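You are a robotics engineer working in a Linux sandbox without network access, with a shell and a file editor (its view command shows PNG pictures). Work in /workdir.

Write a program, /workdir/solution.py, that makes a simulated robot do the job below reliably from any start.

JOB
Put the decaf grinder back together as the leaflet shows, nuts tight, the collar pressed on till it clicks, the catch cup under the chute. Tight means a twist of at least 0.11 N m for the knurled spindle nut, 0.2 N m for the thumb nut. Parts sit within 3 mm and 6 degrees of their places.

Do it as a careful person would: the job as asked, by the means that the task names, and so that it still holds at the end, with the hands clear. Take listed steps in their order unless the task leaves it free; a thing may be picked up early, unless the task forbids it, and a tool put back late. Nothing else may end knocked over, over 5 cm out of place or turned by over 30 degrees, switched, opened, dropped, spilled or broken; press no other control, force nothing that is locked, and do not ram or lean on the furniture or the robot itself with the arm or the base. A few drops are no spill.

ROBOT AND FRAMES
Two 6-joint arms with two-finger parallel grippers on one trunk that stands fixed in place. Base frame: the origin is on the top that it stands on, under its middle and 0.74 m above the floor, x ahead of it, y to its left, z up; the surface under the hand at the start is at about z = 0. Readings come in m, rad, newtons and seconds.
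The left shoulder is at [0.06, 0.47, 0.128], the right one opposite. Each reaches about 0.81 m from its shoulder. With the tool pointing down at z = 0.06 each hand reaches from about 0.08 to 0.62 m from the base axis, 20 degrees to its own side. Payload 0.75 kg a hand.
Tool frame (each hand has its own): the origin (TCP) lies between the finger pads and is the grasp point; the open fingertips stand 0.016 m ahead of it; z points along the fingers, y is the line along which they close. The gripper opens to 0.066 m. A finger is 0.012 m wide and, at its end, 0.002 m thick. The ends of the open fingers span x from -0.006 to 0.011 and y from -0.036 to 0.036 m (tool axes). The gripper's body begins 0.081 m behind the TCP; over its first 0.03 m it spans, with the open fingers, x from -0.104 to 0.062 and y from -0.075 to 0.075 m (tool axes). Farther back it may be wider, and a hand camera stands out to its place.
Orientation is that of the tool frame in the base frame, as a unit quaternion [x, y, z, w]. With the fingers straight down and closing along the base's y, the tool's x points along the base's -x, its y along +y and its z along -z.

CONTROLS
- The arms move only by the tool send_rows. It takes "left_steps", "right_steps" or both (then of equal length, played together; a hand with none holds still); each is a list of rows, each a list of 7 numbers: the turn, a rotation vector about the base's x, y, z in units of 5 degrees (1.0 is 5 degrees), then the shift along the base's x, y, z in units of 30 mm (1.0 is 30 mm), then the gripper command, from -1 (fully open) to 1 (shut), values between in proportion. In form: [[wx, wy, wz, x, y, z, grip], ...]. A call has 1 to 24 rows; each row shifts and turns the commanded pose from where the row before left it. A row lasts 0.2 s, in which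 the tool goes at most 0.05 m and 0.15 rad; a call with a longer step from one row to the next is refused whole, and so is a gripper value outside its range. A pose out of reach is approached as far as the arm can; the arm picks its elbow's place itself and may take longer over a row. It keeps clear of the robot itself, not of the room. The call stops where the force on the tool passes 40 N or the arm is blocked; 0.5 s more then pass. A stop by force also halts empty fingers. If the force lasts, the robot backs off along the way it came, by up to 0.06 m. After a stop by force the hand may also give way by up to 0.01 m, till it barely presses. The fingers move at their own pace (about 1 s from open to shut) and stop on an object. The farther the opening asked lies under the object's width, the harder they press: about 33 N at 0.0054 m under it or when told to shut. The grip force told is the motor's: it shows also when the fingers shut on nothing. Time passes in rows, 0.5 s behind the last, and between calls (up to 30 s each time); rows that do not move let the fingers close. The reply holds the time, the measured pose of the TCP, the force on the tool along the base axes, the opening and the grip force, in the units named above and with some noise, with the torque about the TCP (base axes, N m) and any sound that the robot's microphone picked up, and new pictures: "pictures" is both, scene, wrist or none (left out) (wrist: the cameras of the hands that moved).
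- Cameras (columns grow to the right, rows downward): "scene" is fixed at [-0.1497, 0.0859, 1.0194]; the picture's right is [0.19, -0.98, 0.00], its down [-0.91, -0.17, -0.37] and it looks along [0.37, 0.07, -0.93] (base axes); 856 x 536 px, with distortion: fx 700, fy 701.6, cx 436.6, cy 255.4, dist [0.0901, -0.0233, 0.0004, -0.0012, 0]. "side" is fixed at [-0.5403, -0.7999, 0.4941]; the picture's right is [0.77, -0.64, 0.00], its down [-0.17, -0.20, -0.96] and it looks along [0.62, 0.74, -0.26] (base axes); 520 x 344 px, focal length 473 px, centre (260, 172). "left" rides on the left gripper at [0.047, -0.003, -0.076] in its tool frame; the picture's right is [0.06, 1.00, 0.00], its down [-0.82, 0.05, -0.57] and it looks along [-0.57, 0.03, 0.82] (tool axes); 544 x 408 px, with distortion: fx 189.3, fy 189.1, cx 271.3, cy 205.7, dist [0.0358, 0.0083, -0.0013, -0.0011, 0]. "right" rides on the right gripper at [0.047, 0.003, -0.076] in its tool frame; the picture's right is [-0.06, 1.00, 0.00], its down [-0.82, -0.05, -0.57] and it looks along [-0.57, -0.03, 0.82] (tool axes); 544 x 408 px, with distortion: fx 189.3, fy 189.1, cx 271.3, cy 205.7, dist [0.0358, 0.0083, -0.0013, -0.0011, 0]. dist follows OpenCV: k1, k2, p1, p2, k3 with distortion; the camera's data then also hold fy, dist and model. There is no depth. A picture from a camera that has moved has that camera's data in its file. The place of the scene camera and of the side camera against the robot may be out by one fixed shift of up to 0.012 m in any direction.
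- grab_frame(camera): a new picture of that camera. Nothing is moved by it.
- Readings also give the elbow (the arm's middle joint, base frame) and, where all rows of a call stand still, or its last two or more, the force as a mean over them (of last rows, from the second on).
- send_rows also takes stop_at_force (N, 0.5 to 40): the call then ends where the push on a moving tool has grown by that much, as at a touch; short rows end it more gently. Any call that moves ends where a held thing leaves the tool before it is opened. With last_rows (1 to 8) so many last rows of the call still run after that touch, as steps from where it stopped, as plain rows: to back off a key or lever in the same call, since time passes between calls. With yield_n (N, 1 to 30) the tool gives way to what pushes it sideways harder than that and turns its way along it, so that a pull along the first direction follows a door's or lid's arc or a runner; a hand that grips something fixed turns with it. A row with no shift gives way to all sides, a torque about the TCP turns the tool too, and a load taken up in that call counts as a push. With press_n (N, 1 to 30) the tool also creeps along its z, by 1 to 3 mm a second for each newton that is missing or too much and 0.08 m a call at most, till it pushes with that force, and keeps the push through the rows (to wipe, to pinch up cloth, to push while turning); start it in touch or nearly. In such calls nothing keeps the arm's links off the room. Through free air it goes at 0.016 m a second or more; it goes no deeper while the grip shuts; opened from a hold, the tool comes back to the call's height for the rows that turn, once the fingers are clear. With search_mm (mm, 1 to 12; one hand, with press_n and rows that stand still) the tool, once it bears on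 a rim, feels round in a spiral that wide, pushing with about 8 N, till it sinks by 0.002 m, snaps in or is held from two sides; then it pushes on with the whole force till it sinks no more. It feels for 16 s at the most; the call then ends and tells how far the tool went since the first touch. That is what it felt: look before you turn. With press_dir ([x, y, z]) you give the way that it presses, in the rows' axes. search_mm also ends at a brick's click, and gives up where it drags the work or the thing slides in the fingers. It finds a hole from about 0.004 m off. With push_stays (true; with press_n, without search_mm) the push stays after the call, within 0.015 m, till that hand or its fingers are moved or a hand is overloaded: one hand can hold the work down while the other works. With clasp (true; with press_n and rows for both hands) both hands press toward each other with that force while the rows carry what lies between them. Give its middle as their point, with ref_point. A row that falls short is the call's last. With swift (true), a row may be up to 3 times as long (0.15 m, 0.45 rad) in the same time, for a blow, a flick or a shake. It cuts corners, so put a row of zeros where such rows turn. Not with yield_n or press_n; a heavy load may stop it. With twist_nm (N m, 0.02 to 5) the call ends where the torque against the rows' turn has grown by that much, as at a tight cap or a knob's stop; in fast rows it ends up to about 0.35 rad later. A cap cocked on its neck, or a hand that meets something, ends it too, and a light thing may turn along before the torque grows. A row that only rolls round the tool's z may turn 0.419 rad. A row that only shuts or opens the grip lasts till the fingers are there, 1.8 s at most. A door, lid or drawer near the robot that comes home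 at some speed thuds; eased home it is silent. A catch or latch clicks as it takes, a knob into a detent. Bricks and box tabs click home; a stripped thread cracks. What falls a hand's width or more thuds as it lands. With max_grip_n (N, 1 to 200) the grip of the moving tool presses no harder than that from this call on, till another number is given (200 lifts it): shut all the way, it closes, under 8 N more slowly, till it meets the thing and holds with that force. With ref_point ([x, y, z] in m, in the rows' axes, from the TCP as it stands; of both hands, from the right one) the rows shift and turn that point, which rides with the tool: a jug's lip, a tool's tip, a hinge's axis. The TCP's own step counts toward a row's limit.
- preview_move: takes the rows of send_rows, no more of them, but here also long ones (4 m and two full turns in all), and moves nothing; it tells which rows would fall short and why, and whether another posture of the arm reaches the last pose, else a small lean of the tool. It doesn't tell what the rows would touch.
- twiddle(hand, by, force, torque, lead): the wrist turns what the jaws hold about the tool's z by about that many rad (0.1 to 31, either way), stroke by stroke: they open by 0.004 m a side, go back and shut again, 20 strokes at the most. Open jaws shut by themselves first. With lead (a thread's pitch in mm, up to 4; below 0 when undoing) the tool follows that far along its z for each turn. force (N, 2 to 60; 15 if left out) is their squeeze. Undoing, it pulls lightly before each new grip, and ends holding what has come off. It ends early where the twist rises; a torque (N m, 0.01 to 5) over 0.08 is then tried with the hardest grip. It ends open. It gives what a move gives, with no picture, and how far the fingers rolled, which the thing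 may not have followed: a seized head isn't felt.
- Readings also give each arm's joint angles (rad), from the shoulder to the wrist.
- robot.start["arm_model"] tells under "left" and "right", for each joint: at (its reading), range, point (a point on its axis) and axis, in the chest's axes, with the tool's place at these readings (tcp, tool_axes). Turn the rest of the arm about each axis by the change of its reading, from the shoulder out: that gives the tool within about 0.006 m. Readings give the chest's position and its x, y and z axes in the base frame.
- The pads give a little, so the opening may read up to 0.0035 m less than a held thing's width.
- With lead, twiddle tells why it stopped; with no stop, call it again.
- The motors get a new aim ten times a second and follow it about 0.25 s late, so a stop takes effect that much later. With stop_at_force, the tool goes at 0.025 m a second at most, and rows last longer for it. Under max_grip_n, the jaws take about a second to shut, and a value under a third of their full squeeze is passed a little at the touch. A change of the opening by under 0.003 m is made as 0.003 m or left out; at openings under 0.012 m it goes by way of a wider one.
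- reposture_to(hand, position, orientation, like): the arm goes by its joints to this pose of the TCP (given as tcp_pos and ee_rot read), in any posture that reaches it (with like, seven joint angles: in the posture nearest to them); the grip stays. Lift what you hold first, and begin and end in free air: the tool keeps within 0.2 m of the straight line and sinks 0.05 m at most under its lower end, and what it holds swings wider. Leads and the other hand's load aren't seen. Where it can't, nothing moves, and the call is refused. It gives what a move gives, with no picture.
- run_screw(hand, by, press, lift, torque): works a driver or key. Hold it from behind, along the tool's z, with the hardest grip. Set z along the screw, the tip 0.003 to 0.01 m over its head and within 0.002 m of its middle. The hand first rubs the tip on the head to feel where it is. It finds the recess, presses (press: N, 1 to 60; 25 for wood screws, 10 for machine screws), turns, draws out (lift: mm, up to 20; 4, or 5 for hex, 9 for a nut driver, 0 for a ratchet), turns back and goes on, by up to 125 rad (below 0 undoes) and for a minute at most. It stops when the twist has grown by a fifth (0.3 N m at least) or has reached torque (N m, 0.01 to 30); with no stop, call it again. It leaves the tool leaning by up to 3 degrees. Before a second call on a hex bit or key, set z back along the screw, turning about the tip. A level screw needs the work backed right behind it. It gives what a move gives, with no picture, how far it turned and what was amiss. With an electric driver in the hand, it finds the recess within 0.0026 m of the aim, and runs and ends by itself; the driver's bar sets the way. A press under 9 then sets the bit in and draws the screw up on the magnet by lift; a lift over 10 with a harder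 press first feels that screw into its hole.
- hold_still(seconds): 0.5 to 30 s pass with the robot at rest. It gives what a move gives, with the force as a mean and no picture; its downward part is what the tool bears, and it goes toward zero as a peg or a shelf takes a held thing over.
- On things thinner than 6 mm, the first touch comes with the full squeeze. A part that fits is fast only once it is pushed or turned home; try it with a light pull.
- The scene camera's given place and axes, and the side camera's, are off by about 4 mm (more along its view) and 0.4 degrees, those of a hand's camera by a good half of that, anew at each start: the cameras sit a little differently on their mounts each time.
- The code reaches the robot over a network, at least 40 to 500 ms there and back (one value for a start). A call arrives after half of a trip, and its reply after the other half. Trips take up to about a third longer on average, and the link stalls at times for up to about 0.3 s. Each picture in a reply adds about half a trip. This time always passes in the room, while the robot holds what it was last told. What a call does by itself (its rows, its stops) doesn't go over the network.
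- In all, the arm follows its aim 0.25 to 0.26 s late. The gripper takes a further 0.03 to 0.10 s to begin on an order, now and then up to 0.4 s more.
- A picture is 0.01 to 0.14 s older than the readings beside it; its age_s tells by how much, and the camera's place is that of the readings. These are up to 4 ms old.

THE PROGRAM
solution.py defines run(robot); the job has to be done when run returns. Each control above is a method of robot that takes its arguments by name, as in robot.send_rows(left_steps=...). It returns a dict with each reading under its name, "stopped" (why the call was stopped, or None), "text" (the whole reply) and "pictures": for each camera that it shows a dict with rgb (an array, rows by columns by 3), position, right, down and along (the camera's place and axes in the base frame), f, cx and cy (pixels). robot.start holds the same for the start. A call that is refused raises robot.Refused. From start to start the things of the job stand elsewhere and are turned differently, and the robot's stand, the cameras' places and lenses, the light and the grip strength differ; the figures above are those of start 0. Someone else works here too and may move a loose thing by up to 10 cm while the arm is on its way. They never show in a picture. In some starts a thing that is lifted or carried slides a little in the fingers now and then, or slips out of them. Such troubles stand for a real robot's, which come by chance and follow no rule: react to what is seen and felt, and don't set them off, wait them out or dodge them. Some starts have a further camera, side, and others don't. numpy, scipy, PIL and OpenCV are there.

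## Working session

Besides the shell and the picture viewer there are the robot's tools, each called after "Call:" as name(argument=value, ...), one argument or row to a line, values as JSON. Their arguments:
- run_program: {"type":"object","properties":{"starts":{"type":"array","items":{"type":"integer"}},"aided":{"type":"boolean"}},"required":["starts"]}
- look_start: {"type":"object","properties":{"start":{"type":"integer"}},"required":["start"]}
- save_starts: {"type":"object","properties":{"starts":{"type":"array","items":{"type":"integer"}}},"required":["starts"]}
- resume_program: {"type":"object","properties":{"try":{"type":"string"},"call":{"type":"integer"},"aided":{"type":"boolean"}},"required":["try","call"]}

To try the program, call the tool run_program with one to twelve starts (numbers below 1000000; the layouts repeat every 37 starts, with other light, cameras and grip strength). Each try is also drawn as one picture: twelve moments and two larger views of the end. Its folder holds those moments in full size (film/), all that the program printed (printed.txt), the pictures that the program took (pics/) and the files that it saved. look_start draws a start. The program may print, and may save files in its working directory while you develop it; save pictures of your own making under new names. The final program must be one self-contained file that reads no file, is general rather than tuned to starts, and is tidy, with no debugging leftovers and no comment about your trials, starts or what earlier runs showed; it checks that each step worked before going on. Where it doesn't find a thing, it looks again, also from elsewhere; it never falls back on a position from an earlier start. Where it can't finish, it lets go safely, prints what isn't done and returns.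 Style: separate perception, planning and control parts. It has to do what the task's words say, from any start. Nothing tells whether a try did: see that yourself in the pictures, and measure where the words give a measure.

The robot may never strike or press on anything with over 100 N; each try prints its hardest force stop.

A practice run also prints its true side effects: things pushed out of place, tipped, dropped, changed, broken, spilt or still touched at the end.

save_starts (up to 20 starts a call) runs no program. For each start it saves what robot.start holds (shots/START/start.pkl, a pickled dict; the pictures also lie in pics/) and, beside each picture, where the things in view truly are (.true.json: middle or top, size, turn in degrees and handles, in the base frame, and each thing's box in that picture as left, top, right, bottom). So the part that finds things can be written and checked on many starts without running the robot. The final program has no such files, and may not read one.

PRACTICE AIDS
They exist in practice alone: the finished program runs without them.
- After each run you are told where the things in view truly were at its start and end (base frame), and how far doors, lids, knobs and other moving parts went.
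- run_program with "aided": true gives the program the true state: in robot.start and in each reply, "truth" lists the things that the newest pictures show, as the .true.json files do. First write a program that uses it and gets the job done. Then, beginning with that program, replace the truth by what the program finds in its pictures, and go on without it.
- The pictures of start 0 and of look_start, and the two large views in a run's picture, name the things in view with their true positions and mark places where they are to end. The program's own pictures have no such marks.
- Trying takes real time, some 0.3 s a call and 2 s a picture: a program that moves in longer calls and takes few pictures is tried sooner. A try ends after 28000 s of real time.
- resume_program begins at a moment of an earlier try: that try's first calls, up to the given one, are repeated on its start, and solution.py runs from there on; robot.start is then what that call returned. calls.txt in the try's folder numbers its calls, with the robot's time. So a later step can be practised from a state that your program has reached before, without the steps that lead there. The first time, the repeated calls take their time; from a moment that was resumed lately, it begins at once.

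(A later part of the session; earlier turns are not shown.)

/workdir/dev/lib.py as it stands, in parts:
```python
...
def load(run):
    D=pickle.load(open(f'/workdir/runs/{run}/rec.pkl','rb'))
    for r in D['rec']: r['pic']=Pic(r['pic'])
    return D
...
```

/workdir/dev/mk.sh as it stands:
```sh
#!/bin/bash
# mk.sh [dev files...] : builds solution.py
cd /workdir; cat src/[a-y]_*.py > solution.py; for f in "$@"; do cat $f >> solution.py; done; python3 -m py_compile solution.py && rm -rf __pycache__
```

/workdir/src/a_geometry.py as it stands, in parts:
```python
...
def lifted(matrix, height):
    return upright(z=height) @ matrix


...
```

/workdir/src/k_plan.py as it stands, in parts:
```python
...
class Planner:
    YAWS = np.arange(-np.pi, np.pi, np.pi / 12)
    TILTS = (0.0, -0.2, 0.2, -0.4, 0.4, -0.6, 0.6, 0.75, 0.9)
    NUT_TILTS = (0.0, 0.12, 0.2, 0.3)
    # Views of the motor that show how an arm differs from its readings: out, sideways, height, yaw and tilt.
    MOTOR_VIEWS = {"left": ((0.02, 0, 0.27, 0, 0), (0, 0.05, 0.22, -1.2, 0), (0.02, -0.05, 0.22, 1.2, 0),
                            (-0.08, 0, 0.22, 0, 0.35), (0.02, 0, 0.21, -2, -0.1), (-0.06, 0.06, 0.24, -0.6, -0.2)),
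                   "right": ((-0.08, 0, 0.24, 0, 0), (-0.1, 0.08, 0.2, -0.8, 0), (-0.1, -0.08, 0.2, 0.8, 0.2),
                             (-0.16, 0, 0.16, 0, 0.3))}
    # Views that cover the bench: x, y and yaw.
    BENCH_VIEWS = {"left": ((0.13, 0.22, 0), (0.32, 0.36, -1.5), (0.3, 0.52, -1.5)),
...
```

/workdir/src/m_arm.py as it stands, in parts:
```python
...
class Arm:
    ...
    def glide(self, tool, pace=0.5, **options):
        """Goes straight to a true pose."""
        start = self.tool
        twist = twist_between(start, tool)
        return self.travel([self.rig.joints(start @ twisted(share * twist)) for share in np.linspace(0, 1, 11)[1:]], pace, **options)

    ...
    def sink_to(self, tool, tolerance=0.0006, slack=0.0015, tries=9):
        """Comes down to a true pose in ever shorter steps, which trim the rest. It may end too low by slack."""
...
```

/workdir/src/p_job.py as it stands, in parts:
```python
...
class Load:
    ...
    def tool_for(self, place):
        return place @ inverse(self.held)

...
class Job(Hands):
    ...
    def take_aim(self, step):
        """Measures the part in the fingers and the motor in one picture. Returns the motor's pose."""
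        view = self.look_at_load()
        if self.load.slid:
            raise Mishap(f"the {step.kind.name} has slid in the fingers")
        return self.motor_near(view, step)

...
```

```bash
cd /workdir; cat src/m_arm.py
```

```text
# ======================================================================================================================
# Control: one arm
# ======================================================================================================================

class Lag:
    """A Kalman filter for how far an aim must lead each joint: a sag, plus play in the way that it turns.

    Both have a fixed part, and a part that grows with the lever of the hand's weight about that joint.
    """
    FIRST = np.array([[0, 0, 2.8, 0], [9, 75, 8, 22], [0, 0, 6, 0], [0, 0, 2.5, 0], [-1, 0, 4, 0], [0, 0, 2.8, 0]]) * 1e-3
    SPREAD = np.array([[2, 0, 1, 0], [8, 20, 3, 8], [8, 30, 2, 5], [2, 30, 1, 0], [4, 30, 1, 5], [2, 0, 1, 0]]) * 1e-3
    JOINT_SCATTER, TOOL_SCATTER = 0.001, np.array([0.002] * 3 + [0.0005] * 3)

    def __init__(self, side):
        self.side = side
        self.state, self.doubt = self.FIRST.flatten(), np.diag(self.SPREAD.flatten() ** 2)

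    def _terms(self, joints, way):
        tool, twists = joint_twists(self.side, joints)
        levers = tool[2, :3] @ (twists[3:] + np.cross(twists[:3].T, [0, 0, -HAND / 2]).T)
        return block_diag(*np.c_[np.ones(6), levers, way, way * np.abs(levers)])

    def lead(self, joints, way):
        return self._terms(joints, way) @ self.state

    def learn(self, joints, way, lead, known, travel):
        """Takes in the lead of the joints that are known to have turned, after a move of some length."""
        drift = self.SPREAD * [0, 0, min(0.03 + 0.4 * travel, 0.3), 0]
        drift[:, 0] = 0.0007 + min(0.01 * travel, 0.003)
        self.doubt += np.diag(drift.flatten() ** 2)
        terms = self._terms(joints, way)[known]
        scatter = (np.linalg.pinv(joint_twists(self.side, joints)[1]) * self.TOOL_SCATTER)[known]
        variance = terms @ self.doubt @ terms.T + scatter @ scatter.T + self.JOINT_SCATTER ** 2 * np.eye(len(terms))
        gain = self.doubt @ terms.T @ np.linalg.inv(variance)
        self.state += gain @ (lead[known] - terms @ self.state)
        self.doubt -= gain @ terms @ self.doubt


class Arm:
    """Moves one arm to true poses. Its joints stick, so each command leads its joint in the way that it is to turn."""
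    ROW_SHIFT, ROW_TURN = 0.04, 0.125
    LEVERS = np.array([0.04, 0.04, 0.02, 1.0, 1.0, 0.5])
    STIFFNESS = np.array([280.0, 280.0, 280.0, 60.0, 60.0, 25.0])
    TURNING_BACK = np.array([0.0, 0.9, 0.4, 0.0, 0.0, 0.0]) * MM

    def __init__(self, robot, side):
        self.robot, self.side, self.rig, self.lag = robot, side, ArmRig(side), Lag(side)
        self.heard = ""
        self._read(robot.start)
        self.aim, self.way, self.anchored = self.joints.copy(), np.zeros(6), False
        self.grip = -1.0
        self.camera_offset = self.reading[:3, 3] - self._tool_in(robot.start["pictures"][side])[:3, 3]

    def _read(self, reply):
        self.reply = reply
        self.reading = pose(Rotation.from_quat(reply[self.side + "_ee_rot"]).as_rotvec(), reply[self.side + "_tcp_pos"])
        self.joints = np.delete(reply[self.side + "_joint angles"], 2)
        tool, twists = joint_twists(self.side, self.joints)
        self.joints += np.linalg.pinv(twists[3:]) @ twist_between(tool, self.reading)[3:]
        self.opening = reply[self.side + "_opening"]
        self.force = np.array(reply[self.side + "_wrist_force"])
        self.twist = self.reading[:3, 2] @ reply[self.side + "_wrist_torque"]
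        self.heard += reply.get("heard") or ""

    def _tool_in(self, picture):
        return given_pose(picture) @ inverse(camera_mount(self.side))

    @property
    def tool(self):
        return self.rig.tool(self.joints)

    def view(self):
        picture = self.robot.grab_frame(camera=self.side)["pictures"][self.side]
        self.joints = backward(self.side, pose(shift=self.camera_offset) @ self._tool_in(picture))
        view = View(picture, self.rig, self.joints)
        view.screens = [(FINGER_SOLID, inverse(self.rig.mount()) @ frame) for frame in finger_poses(self.opening)]
        return view

    def _rows(self, aims, most_turn=0.148, most_shift=0.049):
        rows, last = [], forward(self.side, self.aim)
        for aim in aims:
            now = forward(self.side, aim)
            turn, shift = turn_of(now[:3, :3] @ last[:3, :3].T), now[:3, 3] - last[:3, 3]
            count = 1 + int(max(np.linalg.norm(turn) / most_turn, np.linalg.norm(shift) / most_shift))
            rows += [[*map(float, np.r_[turn / np.radians(5), shift / 0.03] / count), float(self.grip)]] * count
            last = now
        return rows

    def send(self, aims, most_turn=0.148, **options):
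        """Sends joint aims, one to a row. Tells whether the robot stopped short."""
        rows = self._rows(aims, most_turn)
        for first in range(0, len(rows), 24):
            self._read(self.robot.send_rows(**{self.side + "_steps": rows[first:first + 24]}, pictures="none", **options))
            if self.reply["stopped"] or "out of reach" in self.reply["text"]:
                slipped = "left the tool" in (self.reply["stopped"] or "")
                self.anchor()
                if slipped:
                    raise Slipped(f"a part has slipped out of the {self.side} hand")
                return True
        self.aim = np.array(aims[-1])
        return False

    def anchor(self):
        """Rows only shift the robot's aim; this sets it outright, to where it holds the arm as it stands."""
        self.way = np.zeros(6)
        self.aim = self.joints + self.lag.lead(self.joints, self.way)
        tool = forward(self.side, self.aim)
        try:
            self._read(self.robot.reposture_to(hand=self.side, position=tool[:3, 3].tolist(),
                                               orientation=Rotation.from_matrix(tool[:3, :3]).as_quat().tolist(),
                                               like=self.reply[self.side + "_joint angles"]))
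            self.anchored = True
        except self.robot.Refused:
            self.anchored = False

    def can_reach(self, course):
        """Whether the robot would let the arm go through these joint readings."""
        stops = np.array(course)[np.unique(np.linspace(0, len(course) - 1, 12).astype(int))]
        reply = self.robot.preview_move(**{self.side + "_steps": self._rows(stops, np.inf, np.inf)})
        return "every row is in reach" in reply["text"]

    def follow(self, course, learn=True, **options):
        """Goes through joint readings, one to a row. With learn, the arm must end in free air."""
        start, rest, run = self.joints, self.joints, np.zeros(6)
        aims, aim = [], self.aim
        for joints in course:
            turning = np.abs(joints - rest) > np.where((joints - rest) * self.way < 0, 8e-4, 1e-6)
            way = np.where(turning, np.sign(joints - rest), self.way)
            if not aims and (way != self.way).any():
                aims.append(np.where(way != self.way, rest + self.lag.lead(rest, way), aim))
            run = np.where(way == self.way, run, 0) + np.abs(joints - rest) * turning
            self.way, rest = way, np.where(turning, joints, rest)
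            aim = np.where(turning, joints + self.lag.lead(joints, way), aim)
            aims.append(aim)
        stopped = self.send(aims, **options)
        if learn and self.anchored and not stopped:
            self.lag.learn(self.joints, self.way, self.aim - self.joints, run > 8e-4, np.abs(self.joints - start).max())
        return stopped

    def travel(self, course, pace=1.0, **options):
        """Goes through close-set joint readings at a share of full speed, easing in and out."""
        course = np.array([self.joints, *course])
        tools = [forward(self.side, joints) for joints in course]
        steps = np.array([twist_between(*pair) for pair in zip(tools, tools[1:])])
        lengths = np.maximum(np.linalg.norm(steps[:, :3], axis=1) / self.ROW_TURN, np.linalg.norm(steps[:, 3:], axis=1) / self.ROW_SHIFT)
        marks = np.r_[0, np.cumsum(lengths / pace + 1e-9)]
        stations = [marks[-1]]
        while (stride := min(1, 0.12 + 0.8 * (marks[-1] - stations[-1]), 0.4 + 0.4 * stations[-1])) < stations[-1]:
            stations.append(stations[-1] - stride)
        return self.follow(np.array([np.interp(stations[::-1], marks, column) for column in course.T]).T, **options)

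    def glide(self, tool, pace=0.5, **options):
        """Goes straight to a true pose."""
        start = self.tool
        twist = twist_between(start, tool)
        return self.travel([self.rig.joints(start @ twisted(share * twist)) for share in np.linspace(0, 1, 11)[1:]], pace, **options)

    def miss(self, tool):
        return np.linalg.norm(twist_between(self.tool, tool) * self.LEVERS)

    def step(self, tool, **options):
        """A short move to a true pose. The sticky joints turn back only where the others cannot make up for them."""
        twists = joint_twists(self.side, self.joints + self.rig.value[:6])[1] * self.LEVERS[:, None]
        miss = twist_between(self.tool, tool) * self.LEVERS

        def cost(change):
            return np.linalg.norm(miss - twists @ change) + self.TURNING_BACK @ (change * self.way < 0)

        choices = [twists * [1, shoulder, elbow, 1, 1, 1] for shoulder, elbow in product((0, 1), repeat=2)]
        change = min((np.linalg.solve(used.T @ used + 0.012 ** 2 * np.eye(6), used.T @ miss) for used in choices), key=cost)
        shares = np.linspace(0, 1, 3 + int(np.linalg.norm(miss) / 0.003))[1:]
        return self.follow([self.joints + change * share for share in shares], **options)

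    def sink_to(self, tool, tolerance=0.0006, slack=0.0015, tries=9):
        """Comes down to a true pose in ever shorter steps, which trim the rest. It may end too low by slack."""
        for _ in range(tries):
            above = self.tool[2, 3] - tool[2, 3]
            if -slack < above < 0.6 * slack and self.miss(lifted(tool, above)) < tolerance:
                break
            self.step(lifted(tool, 0.3 * above if above > 0.003 else above if -slack < above < 0 else 0.0))
        return self.miss(tool)

    def feel(self, shift, stride=0.002, give=0.003):
        """Shifts the aim in short steps, till the tool stays behind by give. Tells whether it went the whole way.

        Nothing is trimmed on the way, so that what the tool meets can guide it.
        """
        start, joints, length = self.tool, self.joints, np.linalg.norm(shift)
        change = self.rig.joints(pose(shift=shift) @ start) - joints
        moving = (change * self.way > 0) | (np.abs(change) > 0.003)
        rest = self.aim - self.lag.lead(joints, self.way)
        self.way, lags = np.where(moving, np.sign(change), self.way), [0.0]
        for share in np.linspace(0, 1, 1 + int(np.ceil(length / stride - 0.01)))[1:]:
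            change = moving * (self.rig.joints(pose(shift=share * shift) @ start) - joints)
            stopped = self.send([rest + change + self.lag.lead(joints + change, self.way)])
            lags.append(share * length - (self.tool - start)[:3, 3] @ shift / length)
            if stopped or lags[-1] > give and lags[-2] > give - 0.9 * stride:
                return False
        return True

    def push(self, force, rest):
        """Loads the joints, from an aim at which they rest, so that the tool pushes with a force and no torque."""
        tool, twists = joint_twists(self.side, self.joints)
        return self.send([rest + twists[3:].T @ tool[:3, :3].T @ force / self.STIFFNESS])

    def is_held_down(self):
        """Pulls up lightly, and tells whether the tool stays."""
        self.anchor()
        height = self.tool[2, 3]
        self.send([self.aim] * 5, press_n=2.0, press_dir=[0.0, 0.0, 1.0])
        stays = self.tool[2, 3] < height + 0.004
        self.anchor()
        return stays

    def roll(self, angle, fast=False, **options):
        """Turns the last joint alone."""
        self.way[5] = np.sign(angle)
        angles = np.linspace(0, angle, 2 + int(abs(angle) / (0.4 if fast else 0.145)))[1:]
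        return self.send(self.aim + np.outer(angles, np.eye(6)[5]), 0.41, **options)

    def open_to(self, opening):
        self.grip = float(np.clip(1 - 2 * opening / FULL_OPENING, -1, 1))
        self.send([self.aim])


class NutRunner:
    """Runs a nut down its post with one hand, stroke by stroke, and tightens it.

    arc: the yaws of the hand between which it is free, clockwise. locate: a function that measures the motor's pose.
    """

    def __init__(self, arm, step, tilt, arc, locate):
        self.arm, self.step, self.tilt, self.arc, self.locate = arm, step, tilt, arc, locate
        self.motor = None
        self.turned, self.needed = 0.0, 2 * np.pi * (step.start - step.seat) / step.PITCH
        self.idle_twists = [0.05]

    @property
    def yaw(self):
        return np.mean(self.arc) + wrapped(heading(-self.arm.tool[:3, 0]) - np.mean(self.arc))

    def swing(self, angle, fast=False, **options):
        """Turns the hand about the post, by its last joint alone if that lies on the post's axis."""
        arm, post = self.arm, self.motor @ self.step.at(0)
        tool, yaw = arm.tool, self.yaw
        if np.hypot(*tool[:2, 2]) < 0.05 and gap(tool[:3, 3], post[:3, 3]) < 0.0022:
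            stopped = arm.roll(angle, fast, **options)
        else:
            angles = np.linspace(0, angle, 2 + int(abs(angle) / arm.ROW_TURN))[1:]
            course = [arm.rig.joints(post @ upright(yaw=each) @ inverse(post) @ tool) for each in angles]
            stopped = arm.follow(course, learn=False, **options)
        if arm.grip == 1:
            self.turned += yaw - self.yaw
        return stopped

    def engage(self, motor):
        """Gives the nut its first stroke. Tells whether the thread has taken it."""
        self.motor, self.turned = motor, 0.0
        self.swing(self.arc[1] - self.yaw, twist_nm=0.15)
        return self.arm.is_held_down()

    def regrip(self, look):
        arm, step = self.arm, self.step
        for _ in range(3):
            arm.open_to(release_width(step.kind))
            self.swing(self.arc[0] - self.yaw, fast=True)
            if look:
                self.motor = self.locate()
            grasp = grasp_pose(step.kind, self.motor @ step.at(step.seat + step.LIFT), self.arc[0], self.tilt)
            if arm.sink_to(grasp, tolerance=0.0009, slack=0.0018, tries=5) < 0.004:
                arm.open_to(0.0)
            if abs(arm.opening - step.kind.width) < 0.004:
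                return
            look = True
        raise Stuck(f"the fingers do not find the {step.kind.name} on its post")

    def stroke(self):
        """Turns the nut as far as the hand can, fast while its seat is far. Tells whether it met resistance."""
        free = min(self.yaw - self.arc[1], self.needed - 2.5 - self.turned)
        stopped = free > 0.3 and self.swing(-free, fast=True, twist_nm=0.15)
        if not stopped and self.yaw > self.arc[1] + 0.3:
            stopped = self.swing(self.arc[1] - self.yaw, twist_nm=0.1)
        if not stopped:
            self.idle_twists.append(-self.arm.twist)
        return stopped

    def wring(self, wanted):
        """Turns on by little steps, till the twist is as wanted or the fingers slide. Returns the highest twist."""
        arm, idle = self.arm, max(0.04, np.median(self.idle_twists))
        start, twists = arm.tool[:3, 3], [0.0]
        while len(twists) < 16 and self.yaw > self.arc[1] and gap(arm.tool[:3, 3], start) < 0.002 and twists[-1] < wanted:
            if self.swing(-0.05):
                break
            twists.append(-arm.twist - idle)
        self.last = twists
        return max(twists)

    def run(self):
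        """Ends with the nut tight and still in the fingers."""
        step, firm_tries, look = self.step, 0, True
        for count in range(40):
            self.regrip(look or count % 3 == 0)
            before, twist = self.turned, 0.0
            try:
                look = self.stroke()
                if look and (self.turned > self.needed - 4 or self.turned < before + 0.6):
                    twist = self.wring(step.twist + 0.1)
            except Slipped:
                look = True
            firm_tries += twist > step.twist + 0.04
            if twist > step.twist + 0.1 or firm_tries == 2:
                return
            if self.turned > self.needed + 15:
                break
        raise Stuck(f"the {step.kind.name} does not get tight")
```

```bash
cd /workdir; cat src/p_job.py src/z_run.py
```

```text
# ======================================================================================================================
# Control: both arms at the bench
# ======================================================================================================================

@dataclass
class Load:
    """A part in a hand, with its pose in the tool frame as it was taken and as it was last seen."""
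    arm: Arm
    kind: Kind
    tilt: float
    taken: np.ndarray
    held: np.ndarray
    slid: bool = False

    @property
    def place(self):
        return self.arm.tool @ self.held

    def tool_for(self, place):
        return place @ inverse(self.held)

    def points(self):
        return carry(self.held, np.concatenate([solid.points for solid in self.kind.solids]))


class Hands:
    """Looks round the bench, takes parts up and sets them down. One arm works while the other rests."""

    def __init__(self, robot):
        self.robot = robot
        self.arms = {side: Arm(robot, side) for side in SIDES}
        self.bench = Bench()
        self.planner = Planner(self.bench, self.arms)
        self.scene_rig = FixedRig()
        self.tours, self.close_views = 0, []
        self.load = None

    def move(self, arm, tool):
        """Takes an arm along a free route to a pose."""
        cargo = self.load.points() if self.load and self.load.arm is arm else None
        for _ in range(3):
            if not arm.anchored:
                arm.anchor()
            opening = max(arm.opening, (1 - arm.grip) * FULL_OPENING / 2)
            room = self.planner.room(arm, other_rests=False)
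            course = room.route(tool, opening, cargo)
            if course is not None and not arm.travel(course):
                return
            arm.glide(room.way_out(opening, cargo))
        raise Mishap(f"the {arm.side} arm finds no free route")

    def rest(self, arm):
        if np.linalg.norm(arm.tool[:3, 3] - rest_pose(arm.side)[:3, 3]) > 0.04:
            self.move(arm, rest_pose(arm.side))

    def go(self, arm, tool):
        self.rest(self.planner.other(arm))
        self.move(arm, tool)

    def rise_and_rest(self):
        for arm in self.arms.values():
            arm.anchor()
            if arm.tool[2, 3] < 0.22:
                arm.glide(lifted(arm.tool, 0.26 - arm.tool[2, 3]), pace=1.0)
        for side in SIDES[::-1]:
            self.rest(self.arms[side])

    def find_motor(self):
        """Looks for the motor with the scene camera, and with the left hand's where that fails."""
        picture = self.robot.grab_frame(camera="scene")["pictures"]["scene"]
        if self.bench.find_motor(View(picture, self.scene_rig, given_pose(picture))) or self.bench.motor is not None:
            return
        for number, arm in product(range(2), self.arms.values()):
            for tool in self.planner.tour(arm, number):
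                self.go(arm, tool)
                if self.bench.find_motor(arm.view()):
                    return
        raise Stuck("the grinder's motor is not to be found")

    def look_round(self):
        """Takes both hands' cameras over the bench. That shows where the hands truly are, and where the parts stand."""
        views, self.close_views = self.close_views, []
        self.find_motor()
        self.bench.motor_touched()
        for arm in self.arms.values():
            arm.grip, sightings = -1.0, 0
            for number, tool in enumerate(self.planner.tour(arm, self.tours)):
                self.go(arm, tool)
                views.append(arm.view())
                if self.tours == 0 and number < 2:
                    self.bench.sight_fingers(views[-1], arm.opening)
                sightings += self.bench.sight_motor(views[-1]) is not None
            if sightings < 2 and self.tours == 0:
                raise Mishap(f"the {arm.side} camera does not find the motor")
        self.tours += 1
        self.bench.take_stock(views, [step.kind for step in STEPS if step not in self.bench.fitted])

    def sight(self, arm, thing):
        view = arm.view()
        if not self.bench.sight_thing(view, thing):
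            self.close_views = [view]
            raise Mishap(f"the {thing.kind.name} is not where it was seen")

    def choose(self, step, thing):
        """The easiest plan for a part that the robot agrees to."""
        for plan in self.planner.plans(step, thing)[:25]:
            arm = plan.arm
            self.rest(self.planner.other(arm))
            tool = grasp_pose(thing.kind, thing.spot.pose(), plan.yaw, plan.tilt)
            course = self.planner.room(arm).route(withdrawn(tool, rise(thing.kind)), FULL_OPENING)
            if course is not None and arm.can_reach([*course, arm.rig.joints(tool)]):
                return plan
        raise Mishap(f"no hand can get at the {thing.kind.name}")

    def approach(self, step, thing):
        """Brings a hand over a part and measures it there. Returns the plan for taking it."""
        kind = thing.kind
        for _ in range(3):
            plan = self.choose(step, thing)
            arm, before = plan.arm, thing.spot.value.copy()
            arm.grip = 1 - 2 * open_width(kind) / FULL_OPENING
            self.go(arm, withdrawn(grasp_pose(kind, thing.spot.pose(), plan.yaw, plan.tilt), rise(kind)))
            self.sight(arm, thing)
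            turn = wrapped(thing.spot.value[2] - before[2], kind.period) if kind.period else 0.0
            plan.yaw += turn
            tool = grasp_pose(kind, thing.spot.pose(), plan.yaw, plan.tilt)
            if abs(turn) < 0.15 and self.planner.room(arm, thing).cost([tool], open_width(kind)) < np.inf:
                return plan
        raise Mishap(f"there is no room to take the {kind.name}")

    def pick(self, plan, thing):
        arm, kind = plan.arm, thing.kind

        def grasp():
            return grasp_pose(kind, thing.spot.pose(), plan.yaw, plan.tilt)

        arm.glide(withdrawn(grasp(), rise(kind) - 0.02))
        self.sight(arm, thing)
        if kind is SWEEPER:
            plan.yaw += wrapped(thing.spot.value[2] - plan.yaw, kind.period)
        arm.sink_to(withdrawn(grasp(), rise(kind) - 0.026), tolerance=0.0015, slack=0.003)
        if kind.height - kind.tip > 0.015:
            arm.glide(withdrawn(grasp(), 0.006), pace=0.3)
        if arm.sink_to(grasp(), tolerance=0.0008, slack=0.001) < 0.002:
            arm.open_to(0.0)
        held = inverse(arm.tool) @ thing.spot.pose()
        if not -0.005 < arm.opening - kind.width < 0.003:
            arm.open_to(open_width(kind))
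            arm.glide(withdrawn(arm.tool, rise(kind)))
            raise Mishap(f"the fingers did not get hold of the {kind.name}")
        held = pose((held[1, 2] / held[2, 2], 0, 0)) @ held
        held[1, 3] = 0.0
        self.bench.things.remove(thing)
        self.load = Load(arm, kind, plan.tilt, held, held)
        arm.glide(withdrawn(lifted(arm.tool, 0.008), 0.022))
        self.check_hold()

    def check_hold(self):
        if self.load.arm.opening < self.load.kind.width - 0.008:
            raise Slipped(f"the {self.load.kind.name} has slipped out of the fingers")

    def look_at_load(self):
        """Measures how the part lies in the fingers. Returns the view."""
        load = self.load
        self.check_hold()
        view = load.arm.view()
        load.held, load.slid = self.bench.sight_load(view, load.kind, load.taken)
        view.screens += [(solid, inverse(load.arm.rig.mount()) @ load.held) for solid in load.kind.solids]
        return view

    def let_go(self, arm, kind, height):
        """Opens the fingers, and draws the hand up till they are this far above where they were."""
        arm.anchor()
        if self.load:
            self.check_hold()
        arm.open_to(release_width(kind))
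        self.load = None
        arm.glide(withdrawn(arm.tool, height))

    def set_down(self, place=None):
        """Stands the part on the table, at the given place if that is free, else at another."""
        load, arm, kind = self.load, self.load.arm, self.load.kind
        for option in (place, self.planner.parking(arm, kind, load.held)):
            if option is not None:
                cost, turn = self.planner.placing(self.planner.room(arm), kind, load.held, [lifted(option, HOVER), option])
                if cost < np.inf:
                    break
        else:
            raise Stuck(f"there is no place to set the {kind.name} down")
        place = option @ upright(yaw=turn)
        self.go(arm, load.tool_for(lifted(place, HOVER)))
        self.look_at_load()
        clear = 0.012 if load.slid else 0.005
        arm.sink_to(load.tool_for(lifted(place, clear)), tolerance=0.002, slack=0.002)
        arm.feel((clear + 0.012) * DOWN, give=0.002)
        standing = Thing(kind, Spot(*load.place[:2, 3], heading(load.place[:, 0])))
        self.let_go(arm, kind, rise(kind))
        self.bench.things.append(standing)

    def fetch(self, step):
        """Gets the step's part into the hand that is to fit it."""
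        for _ in range(3):
            things = [thing for thing in self.bench.things if thing.kind is step.kind]
            if not things:
                raise Mishap(f"the {step.kind.name} is not to be seen")
            thing = min(things, key=lambda thing: gap(thing.spot.value, SHOULDER["left"]))
            plan = self.approach(step, thing)
            self.pick(plan, thing)
            if plan.relay is None:
                return
            self.set_down(plan.relay)
        raise Mishap(f"the {step.kind.name} cannot be brought into reach")


# ======================================================================================================================
# The job
# ======================================================================================================================

class Job(Hands):
    """Goes through the leaflet's steps."""
    NUDGES = [(0, 0), *circle(1.1 * MM, count=6)[:, :2], *circle(2.2 * MM, count=8)[:, :2]]
    TRIES = 7

    def motor_near(self, view, step):
        """The motor's upright pose, such that the step's place is where this view has it."""
        self.bench.motor_touched()
        seen = self.bench.sight_motor(view)
        if seen is None:
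            return self.bench.motor.pose()
        entry = step.at(step.entry)
        return upright(*carry(seen, entry[:3, 3]), heading(seen[:, 0])) @ inverse(entry)

    def take_aim(self, step):
        """Measures the part in the fingers and the motor in one picture. Returns the motor's pose."""
        view = self.look_at_load()
        if self.load.slid:
            raise Mishap(f"the {step.kind.name} has slid in the fingers")
        return self.motor_near(view, step)

    def present(self, step):
        """Holds the part over its place. Returns the turn about its own axis with which it is to go there."""
        load = self.load
        cost, yaw = self.planner.fitting(self.planner.room(load.arm), step, load.held, load.tilt)
        if cost == np.inf:
            raise Mishap(f"the {step.kind.name} cannot be fitted as it is held")
        self.go(load.arm, load.tool_for(self.bench.motor.pose() @ step.path()[0] @ upright(yaw=yaw)))
        return upright(yaw=yaw)

    def lower(self, step, goal):
        """Lets the part down from its entry till it rests. Tells whether its foot has come to the height goal."""
        load, arm = self.load, self.load.arm

        def down_to(height):
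            return (load.place[2, 3] - height) * DOWN

        free = arm.feel(down_to(max(step.entry - 0.008, goal - 0.006)))
        if free and step.entry - goal > 0.02:
            arm.glide(pose(shift=down_to(goal + 0.006)) @ arm.tool, pace=0.25, learn=False)
        if free:
            arm.feel(down_to(goal - 0.008))
        self.check_hold()
        return load.place[2, 3] < goal + min(0.0028, (step.entry - goal) / 2 + 0.0015)

    def insert(self, step, turn, goal, takes=None):
        """Puts the part down to the height goal, and tries beside its place where it meets a rim.

        takes: a further test of each try, as a function of the motor's pose.
        """
        load, arm = self.load, self.load.arm
        motor = self.take_aim(step)
        for number, nudge in enumerate(self.NUDGES):
            def tool_at(height):
                return load.tool_for(motor @ upright(*nudge) @ step.at(height) @ turn)

            arm.glide(tool_at(step.entry + 0.009), pace=0.3)
            if number < 2 or number % 3 == 0:
                motor = self.take_aim(step)
            arm.sink_to(tool_at(step.entry + 0.003))
            if self.lower(step, goal) and (takes is None or takes(motor)):
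                return
            arm.glide(lifted(arm.tool, max(0.002, step.entry + 0.007 - load.place[2, 3])), pace=0.25)
        raise Mishap(f"the {step.kind.name} does not go into its place")

    def screw(self, step, turn):
        arm, tilt = self.load.arm, self.load.tilt
        arc = self.planner.arc(self.planner.room(arm), step, tilt)
        runner = NutRunner(arm, step, tilt, arc, lambda: self.motor_near(arm.view(), step))
        self.insert(step, turn, step.start, runner.engage)
        self.load = None
        runner.run()

    def press(self, step, turn):
        """Sets the part on, and presses it ever harder till it clicks."""
        arm = self.load.arm
        arm.heard = ""
        self.insert(step, turn, step.seat + 0.003)
        arm.anchor()
        rest = arm.joints + arm.lag.lead(arm.joints, np.array([0, 1, 1, 0, 0, 0]))
        for force in np.arange(6, 40, 3):
            if "snap" in arm.heard or "click" in arm.heard:
                return
            if arm.push(force * DOWN, rest):
                break
        if not arm.is_held_down():
            raise Mishap(f"the {step.kind.name} has not clicked")

    def slide(self, step, turn):
        """Slides the part in just above its floor, trims its place by eye, and lets it down."""
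        load, arm = self.load, self.load.arm
        _, outside, inside = (place @ turn for place in step.path())
        motor = self.take_aim(step)
        arm.sink_to(load.tool_for(motor @ outside), slack=0.001)
        motor = self.take_aim(step)
        arm.glide(load.tool_for(motor @ upright(y=-0.005) @ inside), pace=0.2, learn=False)
        for _ in range(5):
            arm.step(load.tool_for(motor @ inside), learn=False)
            motor = self.take_aim(step)
            if gap(load.place[:3, 3], (motor @ inside)[:3, 3]) < 0.0012:
                break
        arm.feel((load.place[2, 3] - step.seat + 0.004) * DOWN, stride=0.001, give=0.0015)
        if gap(load.place[:3, 3], (motor @ inside)[:3, 3]) > 0.0025:
            raise Mishap(f"the {step.kind.name} does not go into its place")

    def back_out(self, step):
        """Takes the part back to where it hovered."""
        load, hover = self.load, self.bench.motor.pose() @ step.path()[0]
        shift = hover[:3, 3] - load.place[:3, 3]
        if isinstance(step, Sliding):
            load.arm.glide(pose(shift=shift * [1, 1, 0]) @ lifted(load.arm.tool, 0.001), pace=0.25)
        load.arm.glide(lifted(load.arm.tool, max(0.002, shift[2])), pace=0.3)

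    def put_in_place(self, step):
        arm, turn = self.load.arm, self.present(step)
        try:
            if isinstance(step, Sliding):
                self.slide(step, turn)
            elif isinstance(step, Screwing):
                self.screw(step, turn)
            elif isinstance(step, Clicking):
                self.press(step, turn)
            else:
                self.insert(step, turn, step.seat)
        except Mishap:
            if self.load:
                self.back_out(step)
            raise
        self.let_go(arm, step.kind, step.kind.height - step.kind.tip + 0.012)
        self.bench.add_fitted(step)

    def recover(self, mishap):
        """Empties the hands after a mishap. Tells whether the bench is still as it is known."""
        known = self.load is not None and not isinstance(mishap, Slipped)
        try:
            if known:
                self.set_down()
        except Slipped:
            known = False
        self.load = None
        return known

    def fit(self, step):
        known = self.tours > 0
        for _ in range(self.TRIES):
            try:
                if not known:
                    self.look_round()
                self.fetch(step)
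                self.put_in_place(step)
                return
            except Mishap as mishap:
                print(f"Trying again: {mishap}.")
                known = self.recover(mishap)
        raise Stuck(f"the {step.kind.name} could not be fitted")

    def clear_away(self):
        """Sets down what is still held, and takes both hands away from the work."""
        if self.load:
            self.recover(None)
        for arm in self.arms.values():
            if arm.grip == 1:
                arm.open_to(min(arm.opening + 0.01, FULL_OPENING))
            self.rest(arm)

    def do(self):
        self.rise_and_rest()
        for step in STEPS:
            self.fit(step)


def run(robot):
    job = Job(robot)
    for part in (job.do, job.clear_away):
        try:
            part()
        except (Stuck, Mishap, robot.Refused) as trouble:
            print(f"Stopped: {trouble}.")
    left = [step.kind.name for step in STEPS if step not in job.bench.fitted]
    print(f"Not fitted: {', '.join(left)}." if left else "The grinder is back together.")
```

```bash
cd /workdir; cat dev/h.py dev/r.py dev/p1.py dev/p3.py dev/show.py dev/tr.py dev/lib.py dev/dlib.py
```

```text
# ---- dev harness
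import pickle,time,traceback,inspect,builtins
np.set_printoptions(precision=2,suppress=True,linewidth=200)
BYNAME={k.name:k for k in KINDS}
_LOG=None
def log(*a):
    global _LOG
    _LOG=_LOG or open('log.txt','w');builtins.print(*a,file=_LOG,flush=True)
def print(*a): log('##',*a);builtins.print(*a)
class Log:
    def __init__(s,robot,start):
        s.r=robot;s.start=start;s.Refused=robot.Refused;s.truth={};s.n=0;s.trace=[];s.note(start);s.keys=set(start)
    def note(s,r):
        for n in {t['name'] for t in r.get('truth') or []}: s.truth[n]=[dict(t,call=s.n) for t in r['truth'] if t['name']==n]
    def __getattr__(s,k):
        def f(**kw):
            r=getattr(s.r,k)(**kw);s.n+=1;s.note(r);s.last=r
            s.trace.append((s.n,k,kw,{a:b for a,b in r.items() if a not in('pictures','text','truth')}))
            if k=='preview_move' and 'every row is in reach' not in r['text']: log('   preview:',r['text'][20:120].replace('\n',' '))
            if k in('send_rows','reposture_to'):
                new={a:r[a] for a in set(r)-s.keys if 'mean force' not in a and 'allow' not in a and 'so far' not in a}
                new={a:b for a,b in new.items() if 'torque' not in str(b)}
                if new or r['stopped'] and 'torque' not in r['stopped']: log('   call',s.n,str(new)[:170],r['stopped'])
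            return r
        return f
class DevJob(Job):
    def __init__(s,robot,start=None):
        s.r=Log(robot,start or robot.start);super().__init__(s.r);s.rec=[];s.t0=time.time();s.marks={};s.hook();s.now=''
    def hook(s):
        for a in s.arms.values():
            def f(course,a=a,**k):
                q0=a.joints;r=Arm.follow(a,course,**k)
                s.r.trace[-1][3]['lag']=dict(side=a.side,q0=q0,q=a.joints,aim=a.aim,way=a.way.copy(),goal=course[-1],ok=k.get('learn',True) and a.anchored and not r,by=inspect.stack(0)[1].function);return r
            def v(a=a):
                w=Arm.view(a);s.keep(a.side,inspect.stack(0)[1].function,w.posture,a.opening,a.rig.value.copy());return w
            a.follow=f;a.view=v
    def keep(s,cam,tag,q,opening=None,rig=None):
        p=dict(s.r.last['pictures'][cam]);p['jpg']=cv2.imencode('.jpg',p.pop('rgb'),[cv2.IMWRITE_JPEG_QUALITY,97,cv2.IMWRITE_JPEG_SAMPLING_FACTOR,cv2.IMWRITE_JPEG_SAMPLING_FACTOR_444])[1]
        s.rec.append(dict(tag=tag+' '+(s.load.kind.name if s.load else s.now),hand=cam,pic=p,q=q,opening=opening,truth=dict(s.r.truth),rig=rig,call=s.r.n,tour=s.tours,
            held=s.load and s.load.taken.copy(),motor=s.bench.motor and s.bench.motor.value.copy(),fitted=len(s.bench.fitted)))
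    def tru(s,kind,near=None):
        L=s.r.truth.get(kind.name)
        if not L:return ''
        m=s.r.truth['grinder motor'][0];t=min(L,key=lambda t:gap(t['centre'],m['centre'] if near is None else near))
        loc=carry(inverse(upright(*m['centre'][:2],0,np.radians(m['yaw']))),t['centre'])*1000
        return f"TRUE {t['centre'][:2]} local {loc[:2].round(1)} z {t['foot_top_z']} tilt {t['tilt']} yaw {t['yaw']} (age {s.r.n-t['call']})"
    def look_at_load(s):
        v=super().look_at_load();l=s.bench.last
        log(f'  {s.r.n} load q {l[0]:.2f} {l[1]:.2f} px {l[2]:.1f} {(l[3]*1000).round(0)}',s.load.arm.opening,'SLID' if s.load.slid else '',s.tru(s.load.kind,s.load.place[:3,3]) if l[2]>2 else '');return v
    def motor_near(s,view,step):
        b=s.bench.motor.pose();m=super().motor_near(view,step);l=s.bench.last
        log(f'  {s.r.n} motor q {l[0]:.2f} share {l[1]:.2f} moved {(twist_between(b@step.at(step.entry),m@step.at(step.entry))[2:]*1000).round(1)}');return m
    def lower(s,step,goal):
        r=super().lower(step,goal);log(f'  {s.r.n} lower {r} foot {s.load.place[2,3]*1000:.1f} goal {goal*1000:.1f} F {s.load.arm.force}');return r
    def pick(s,plan,thing):
        log(f'  {s.r.n} plan',plan.arm.side,f'cost {plan.cost:.1f} yaw {plan.yaw:.2f} tilt {plan.tilt}',None if plan.relay is None else plan.relay[:2,3],'at',thing.spot.value*1000,[t['centre'] for t in s.r.truth.get(thing.kind.name,[])]);super().pick(plan,thing)
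    def look_round(s):
        super().look_round();s.r.grab_frame(camera='scene');s.keep('scene','after',None)
        log(f'  {s.r.n} stock',' '.join(f"{t.kind.name.split()[-1][:4]} {t.score:.2f}"+(f"/{min(gap(t.spot.value,u['centre']) for u in s.r.truth[t.kind.name])*1000:.0f}" if t.kind.name in s.r.truth else '') for t in s.bench.things),len(s.bench.things),'of',13-len(s.bench.fitted))
        for k in KINDS:
            for t in s.r.truth.get(k.name,[]):
                if t['tilt']>8: log('   TIPPED',t)
    def put_in_place(s,step):
        a=s.load.arm;super().put_in_place(step);s.check(a,step)
    def check(s,a,step):
        v=a.view();off=s.bench.sight_fitted(v,step,s.motor_near(v,step))
        log(f'  {s.r.n} fitted',None if off is None else (off*1000).round(1),f'q {s.bench.last:.2f}',s.tru(step.kind,carry(s.bench.motor.pose(),[*step.place,0])))
    def fit(s,step):
        s.now=step.kind.name;log(f'== {step.kind.name} call {s.r.n} real {time.time()-s.t0:.0f}s');s.mark(STEPS.index(step));super().fit(step)
    def mark(s,i):
        if s.tours: s.marks[i]=(s.r.n,pickle.dumps(dict(rigs={h:a.rig.value for h,a in s.arms.items()},lag={h:(a.lag.state,a.lag.doubt) for h,a in s.arms.items()},motor=s.bench.motor.value,leaflet=s.bench.leaflet,clutter=[c.points for c in s.bench.clutter],
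            things=[(t.kind.name,t.spot.value) for t in s.bench.things],grip={h:a.grip for h,a in s.arms.items()})))
    def restore(s,O,i):
        for h,a in s.arms.items():
            a.rig.value=O['rigs'][h].copy();a.lag.state,a.lag.doubt=O['lag'][h];a.grip=O['grip'][h];a.rig.guess=a.rig.value.copy();a.rig.spread=a.rig.spread*.05
        b=s.bench;b.motor=Spot(*O['motor'],.001,.005);b.leaflet=O['leaflet'];b.things=[Thing(BYNAME[n],Spot(*v)) for n,v in O['things']];b.clutter=[Solid(c) for c in O['clutter']];s.tours=1
        for st in STEPS[:i]: b.add_fitted(st)
        s.r.keys|=set(s.r.start)
    def save(s):
        pickle.dump(dict(rec=s.rec,trace=s.r.trace,marks=s.marks,spot=s.bench.motor and s.bench.motor.value,rigs={h:a.rig.value for h,a in s.arms.items()}),open('rec.pkl','wb'));print('calls',s.r.n,f'real {time.time()-s.t0:.0f}s')
def _wrap(name,fmt):
    old=getattr(NutRunner,name)
    def f(s,*a,**k):
        t=time.time();r=old(s,*a,**k);log(f'   {s.arm.robot.n} {name}',fmt(s,r),f'{time.time()-t:.0f}s');return r
    setattr(NutRunner,name,f)
_wrap('stroke',lambda s,r:f'{s.turned:.1f} twist {s.arm.twist:.2f} {r}')
_wrap('wring',lambda s,r:f'{np.array(s.last)} {s.arm.opening}')
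_wrap('engage',lambda s,r:f'{r} turned {s.turned:.1f} arc {np.array(s.arc)}')
def dev_run(robot,cls=DevJob,old=None,i=0,steps=None):
    st=None
    if old:
        O=pickle.loads(pickle.load(open(f'/workdir/runs/{old}/rec.pkl','rb'))['marks'][i][1])
        st=robot.send_rows(left_steps=[[0]*6+[O['grip']['left']]],right_steps=[[0]*6+[O['grip']['right']]],pictures='both')
    j=cls(robot,st)
    def work():
        if old:
            j.restore(O,i)
            for step in STEPS[i:steps]: j.fit(step)
        else: j.do()
    for part in (work,j.clear_away):
        try: part()
        except (Stuck,Mishap) as e: print('Stopped:',e)
        except Exception: log(traceback.format_exc());print(traceback.format_exc()[-300:])
    print('fitted',len(j.bench.fitted));j.save()
def run(robot): dev_run(robot)
from lib import *
def truth_of(s):
    T=[]
    for f in sorted(glob.glob(f'/workdir/shots/{s}/pics/*.true.json')):
        for t in json.load(open(f))['things']:
            if not any(t['name']==u['name'] and t['centre']==u['centre'] for u in T):T.append(t)
    return T
class Fake:
    def __init__(s,side): s.side=side;s.rig=ArmRig(side);s.opening=.066;s.park()
    def park(s):
        a=.0 if s.side=='left' else .6;s.joints=s.rig.joints(pointing_down(SHOULDER[s.side]*[1,1,0]+[.2*np.cos(a),.2*np.sin(a),.27],a))
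    @property
    def tool(s): return s.rig.tool(s.joints)
def bench_of(T):
    b=Bench()
    for t in T:
        y=np.radians(t['yaw']);c=t['centre']
        if t['name']=='grinder motor': b.motor=Spot(*c[:2],y)
        elif t['name']=='grinder leaflet': b.leaflet=upright(*c[:2],0,y)@upright(y=-.0965)
        elif t['name'] in BYNAME and c[1]>-.4: b.things.append(Thing(BYNAME[t['name']],Spot(*c[:2],y)))
    return b
if __name__=='__main__':
  for s in (map(int,sys.argv[1:]) if sys.argv[1:] else range(37)):
    T=truth_of(s);b=bench_of(T);arms={h:Fake(h) for h in SIDES};P=Planner(b,arms);out=[];t0=time.time()
    for st in STEPS:
        c=[t for t in b.things if t.kind is st.kind]
        if not c: out.append('?');b.fitted.append(st);continue
        th=c[0];txt=''
        for k in range(2):
            pl=P.plans(st,th)
            if not pl: txt+=f'NONE({st.kind.name}{th.spot.value[:2]})';break
            p=pl[0];txt+=f"{p.arm.side[0]}{p.cost:.0f}"+(f"t{p.tilt*10:.0f}" if p.tilt else '')
            if p.relay is None:break
            txt+='>';th.spot=Spot(*p.relay[:2,3],th.spot.value[2])
        out.append(txt);b.things.remove(th);b.fitted.append(st)
    print(s,b.motor.value[:2],round(np.degrees(b.motor.value[2])),' '.join(out),f'{time.time()-t0:.0f}s',flush=True)
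from p1 import *
def diag(room,names,cands,opening,top=4):
    R=[]
    for tag,tools in cands:
        w=[]
        for t in tools:
            q=room.arm.rig.joints(t);g=room.gaps(q,opening);w.append((min(g.min(),joint_room(q)*.1),names[g.argmin()] if g.min()<joint_room(q)*.1 else 'joint%d'%np.argmin(np.minimum(q-JOINTS_LOW,JOINTS_HIGH-q))))
        R.append((min(w)[0],tag,min(w)[1],w.index(min(w))))
    for r in sorted(R,reverse=True)[:top]: print('   ',room.arm.side,f'{r[0]*1000:.1f}',r[1:])
def names_of(b,without=None):
    n=[t.kind.name for t in b.things if t is not without for _ in t.kind.solids]+['plate','body','chute','spindle','stud','stud','rails']+['F'+s.kind.name for s in b.fitted for _ in s.kind.solids]
    return n+(['leaflet'] if b.leaflet is not None else [])+['plinth']*4+['trunk']+['other']*14+['table']
if __name__=='__main__':
  for s in (7,10,16,17,27,36,15):
    b=bench_of(truth_of(s));b.things=[];b.fitted=list(STEPS[:-1]);arms={h:Fake(h) for h in SIDES};P=Planner(b,arms);st=STEPS[-1];print(s,b.motor.value)
    for h in SIDES:
        path=[b.motor.pose()@p for p in st.path()]
        diag(P.room(arms[h]),names_of(b),[((round(y-b.motor.value[2],2),t),[grasp_pose(CUP,p,y,t) for p in path]) for y in b.motor.value[2]+P.YAWS for t in P.TILTS+(-.75,-.9,1.1,1.3)],release_width(CUP),3)
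  for s,k in ((12,SWEEPER),(16,HOPPER)):
    b=bench_of(truth_of(s));b.fitted=list(STEPS[:[t.kind for t in STEPS].index(k)]);b.things=[t for t in b.things if t.kind not in [f.kind for f in b.fitted]];th=[t for t in b.things if t.kind is k][0];P=Planner(b,arms);print(s,k.name,th.spot.value)
    for h in SIDES:
        diag(P.room(arms[h],th),names_of(b,th),[((round(y,2),t),[g:=grasp_pose(k,th.spot.pose(),y,t),withdrawn(g,rise(k))]) for y in (P.YAWS if k is HOPPER else th.spot.value[2]+np.arange(4)*np.pi/2) for t in P.TILTS+(-.75,-.9,1.1,1.3)],open_width(k),3)
from lib import *
import re
run,pat=sys.argv[1:3];size=int(sys.argv[3]) if len(sys.argv)>3 else 130;px=int(sys.argv[4]) if len(sys.argv)>4 else 300
D=load(run)['rec'];ims=[];L=[]
for i,r in enumerate(D):
    if re.search(pat,r['tag']): ims.append(zoom(bright(r['pic']['rgb'],.6),272,165 if size<400 else 204,size,px)[0]);L.append(f"{i} {r['tag']}")
cv2.imwrite('/workdir/dev/v/a.png',mont(ims,max(1,1600//px),1,L))
from lib import *
run=sys.argv[1];a,b=map(int,sys.argv[2:4]);h=sys.argv[4] if len(sys.argv)>4 else 'left'
D=pickle.load(open(f'/workdir/runs/{run}/rec.pkl','rb'));rig=ArmRig(h);rig.value=D['rigs'][h];M=inverse(upright(*D['spot'][:2],yaw=D['spot'][2]))
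for n,k,kw,r in D['trace']:
    if a<=n<=b and h+'_tcp_pos' in r:
        q=backward(h,pose(Rotation.from_quat(r[h+'_ee_rot']).as_rotvec(),r[h+'_tcp_pos']));T=M@rig.tool(q)
        rows=np.array(kw.get(h+'_steps',[[0]*7]))
        print(n,k,len(rows),'cmd',rows[:,3:6].sum(0)*30,'local',T[:3,3]*1000,'axis',(T[:2,2]*1000).round(),'F',r[h+'_wrist_force'],'open',r[h+'_opening'],r['stopped'] or '')
"""dev: loads the source parts into one namespace + helpers"""
import glob,pickle,json,time,sys
sys.path.insert(0,'/workdir/dev')
for f in sorted(glob.glob('/workdir/src/[a-y]_*.py')): exec(compile(open(f).read(),f,'exec'))
from mont import mont
from geo import bright,zoom,things
np.set_printoptions(precision=2,suppress=True,linewidth=200)
BYNAME={k.name:k for k in KINDS}
def given(c):
    T=np.eye(4);R=np.array([c['right'],c['down'],c['along']],float).T;u,_,v=np.linalg.svd(R);T[:3,:3]=u@v;T[:3,3]=c['position'];return T
def oldview(r,rig):
    h=r['hand'];T=given(r['pic'])@inverse(camera_mount(h));T[:3,3]=r['read'][h+'_tcp_pos']
    v=View(r['pic'],rig,backward(h,T));v.opening=r['read'][h+'_opening'];v.rgb=r['pic']['rgb'];return v
def screen(v): v.screens=[(FINGER_SOLID,inverse(v.rig.mount())@f) for f in finger_poses(v.opening)]
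def dots(v,items,k=2,g=0.6):
    im=cv2.resize(bright(v.rgb,g),None,fx=k,fy=k,interpolation=cv2.INTER_CUBIC)
    for it in items:
        px=it if isinstance(it,np.ndarray) else Outline(v,*it).pixels
        for u in px: cv2.circle(im,tuple(np.round(((u+.5)*k-.5)*8).astype(int)),7,(0,255,0),-1,cv2.LINE_AA,3)
    return im
class Pic(dict):
    def __missing__(s,k):
        if k!='rgb': raise KeyError(k)
        return cv2.imdecode(s['jpg'],1)
def load(run):
    D=pickle.load(open(f'/workdir/runs/{run}/rec.pkl','rb'))
    for r in D['rec']: r['pic']=Pic(r['pic'])
    return D
def recview(r,rigvalue=None):
    h=r['hand']
    if h in SIDES:
        rig=ArmRig(h);rig.value=(r['rig'] if rigvalue is None else rigvalue).copy();v=View(r['pic'],rig,r['q']);v.opening=r['opening'];screen(v)
    else: v=View(r['pic'],FixedRig(),given_pose(r['pic']))
    v.rgb=r['pic']['rgb'];return v
def truepose(r,name,k=0):
    t=r['truth'][name][k];return upright(*t['centre'][:2],t['foot_top_z'][0],np.radians(t['yaw']))
from lib import *
RUNS=['028_start4','028_start9','028_start11','028_start15','028_start32','029_start16','029_start7','029_start12']
def setup(run,pick=lambda r:True):
    D=load(run);rec=[r for r in D['rec'] if 'panel' not in r['tag']];T={}
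    for r in rec: T.update({k:v for k,v in r['truth'].items() if len(v)>=len(T.get(k,[]))})
    b=Bench();b.motor=Spot(*D['spot'])
    if 'grinder leaflet' in T:
        t=T['grinder leaflet'][0];b.leaflet=upright(*t['centre'][:2],0,np.radians(t['yaw']))@upright(y=-.0965)
    views=[]
    for r in rec:
        if pick(r):
            v=recview(r,D['rigs'].get(r['hand']));v.rec=r;views.append(v)
    return b,views,T
```

```bash
cd /workdir; python3 - <<'E'
import re
p='src/p_job.py';s=open(p).read()
s=s.replace("""        motor = self.take_aim(step)
        arm.sink_to(load.tool_for(motor @ outside), slack=0.001)
""","""        motor = self.take_aim(step)
        arm.glide(load.tool_for(motor @ lifted(outside, 0.02)), pace=0.4)
        motor = self.take_aim(step)
        arm.sink_to(load.tool_for(motor @ outside), slack=0.001)
""")
open(p,'w').write(s)
p='src/k_plan.py';s=open(p).read()
s=s.replace("0.6, 0.75, 0.9)","0.6, 0.75, 0.9, 1.1)")
open(p,'w').write(s)
E
dev/mk.sh dev/h.py dev/r.py; ls runs | tail -5; cp -r src /tmp/src_bak1
```

```text
028_start7
028_start9
029_start12
029_start16
029_start7
```

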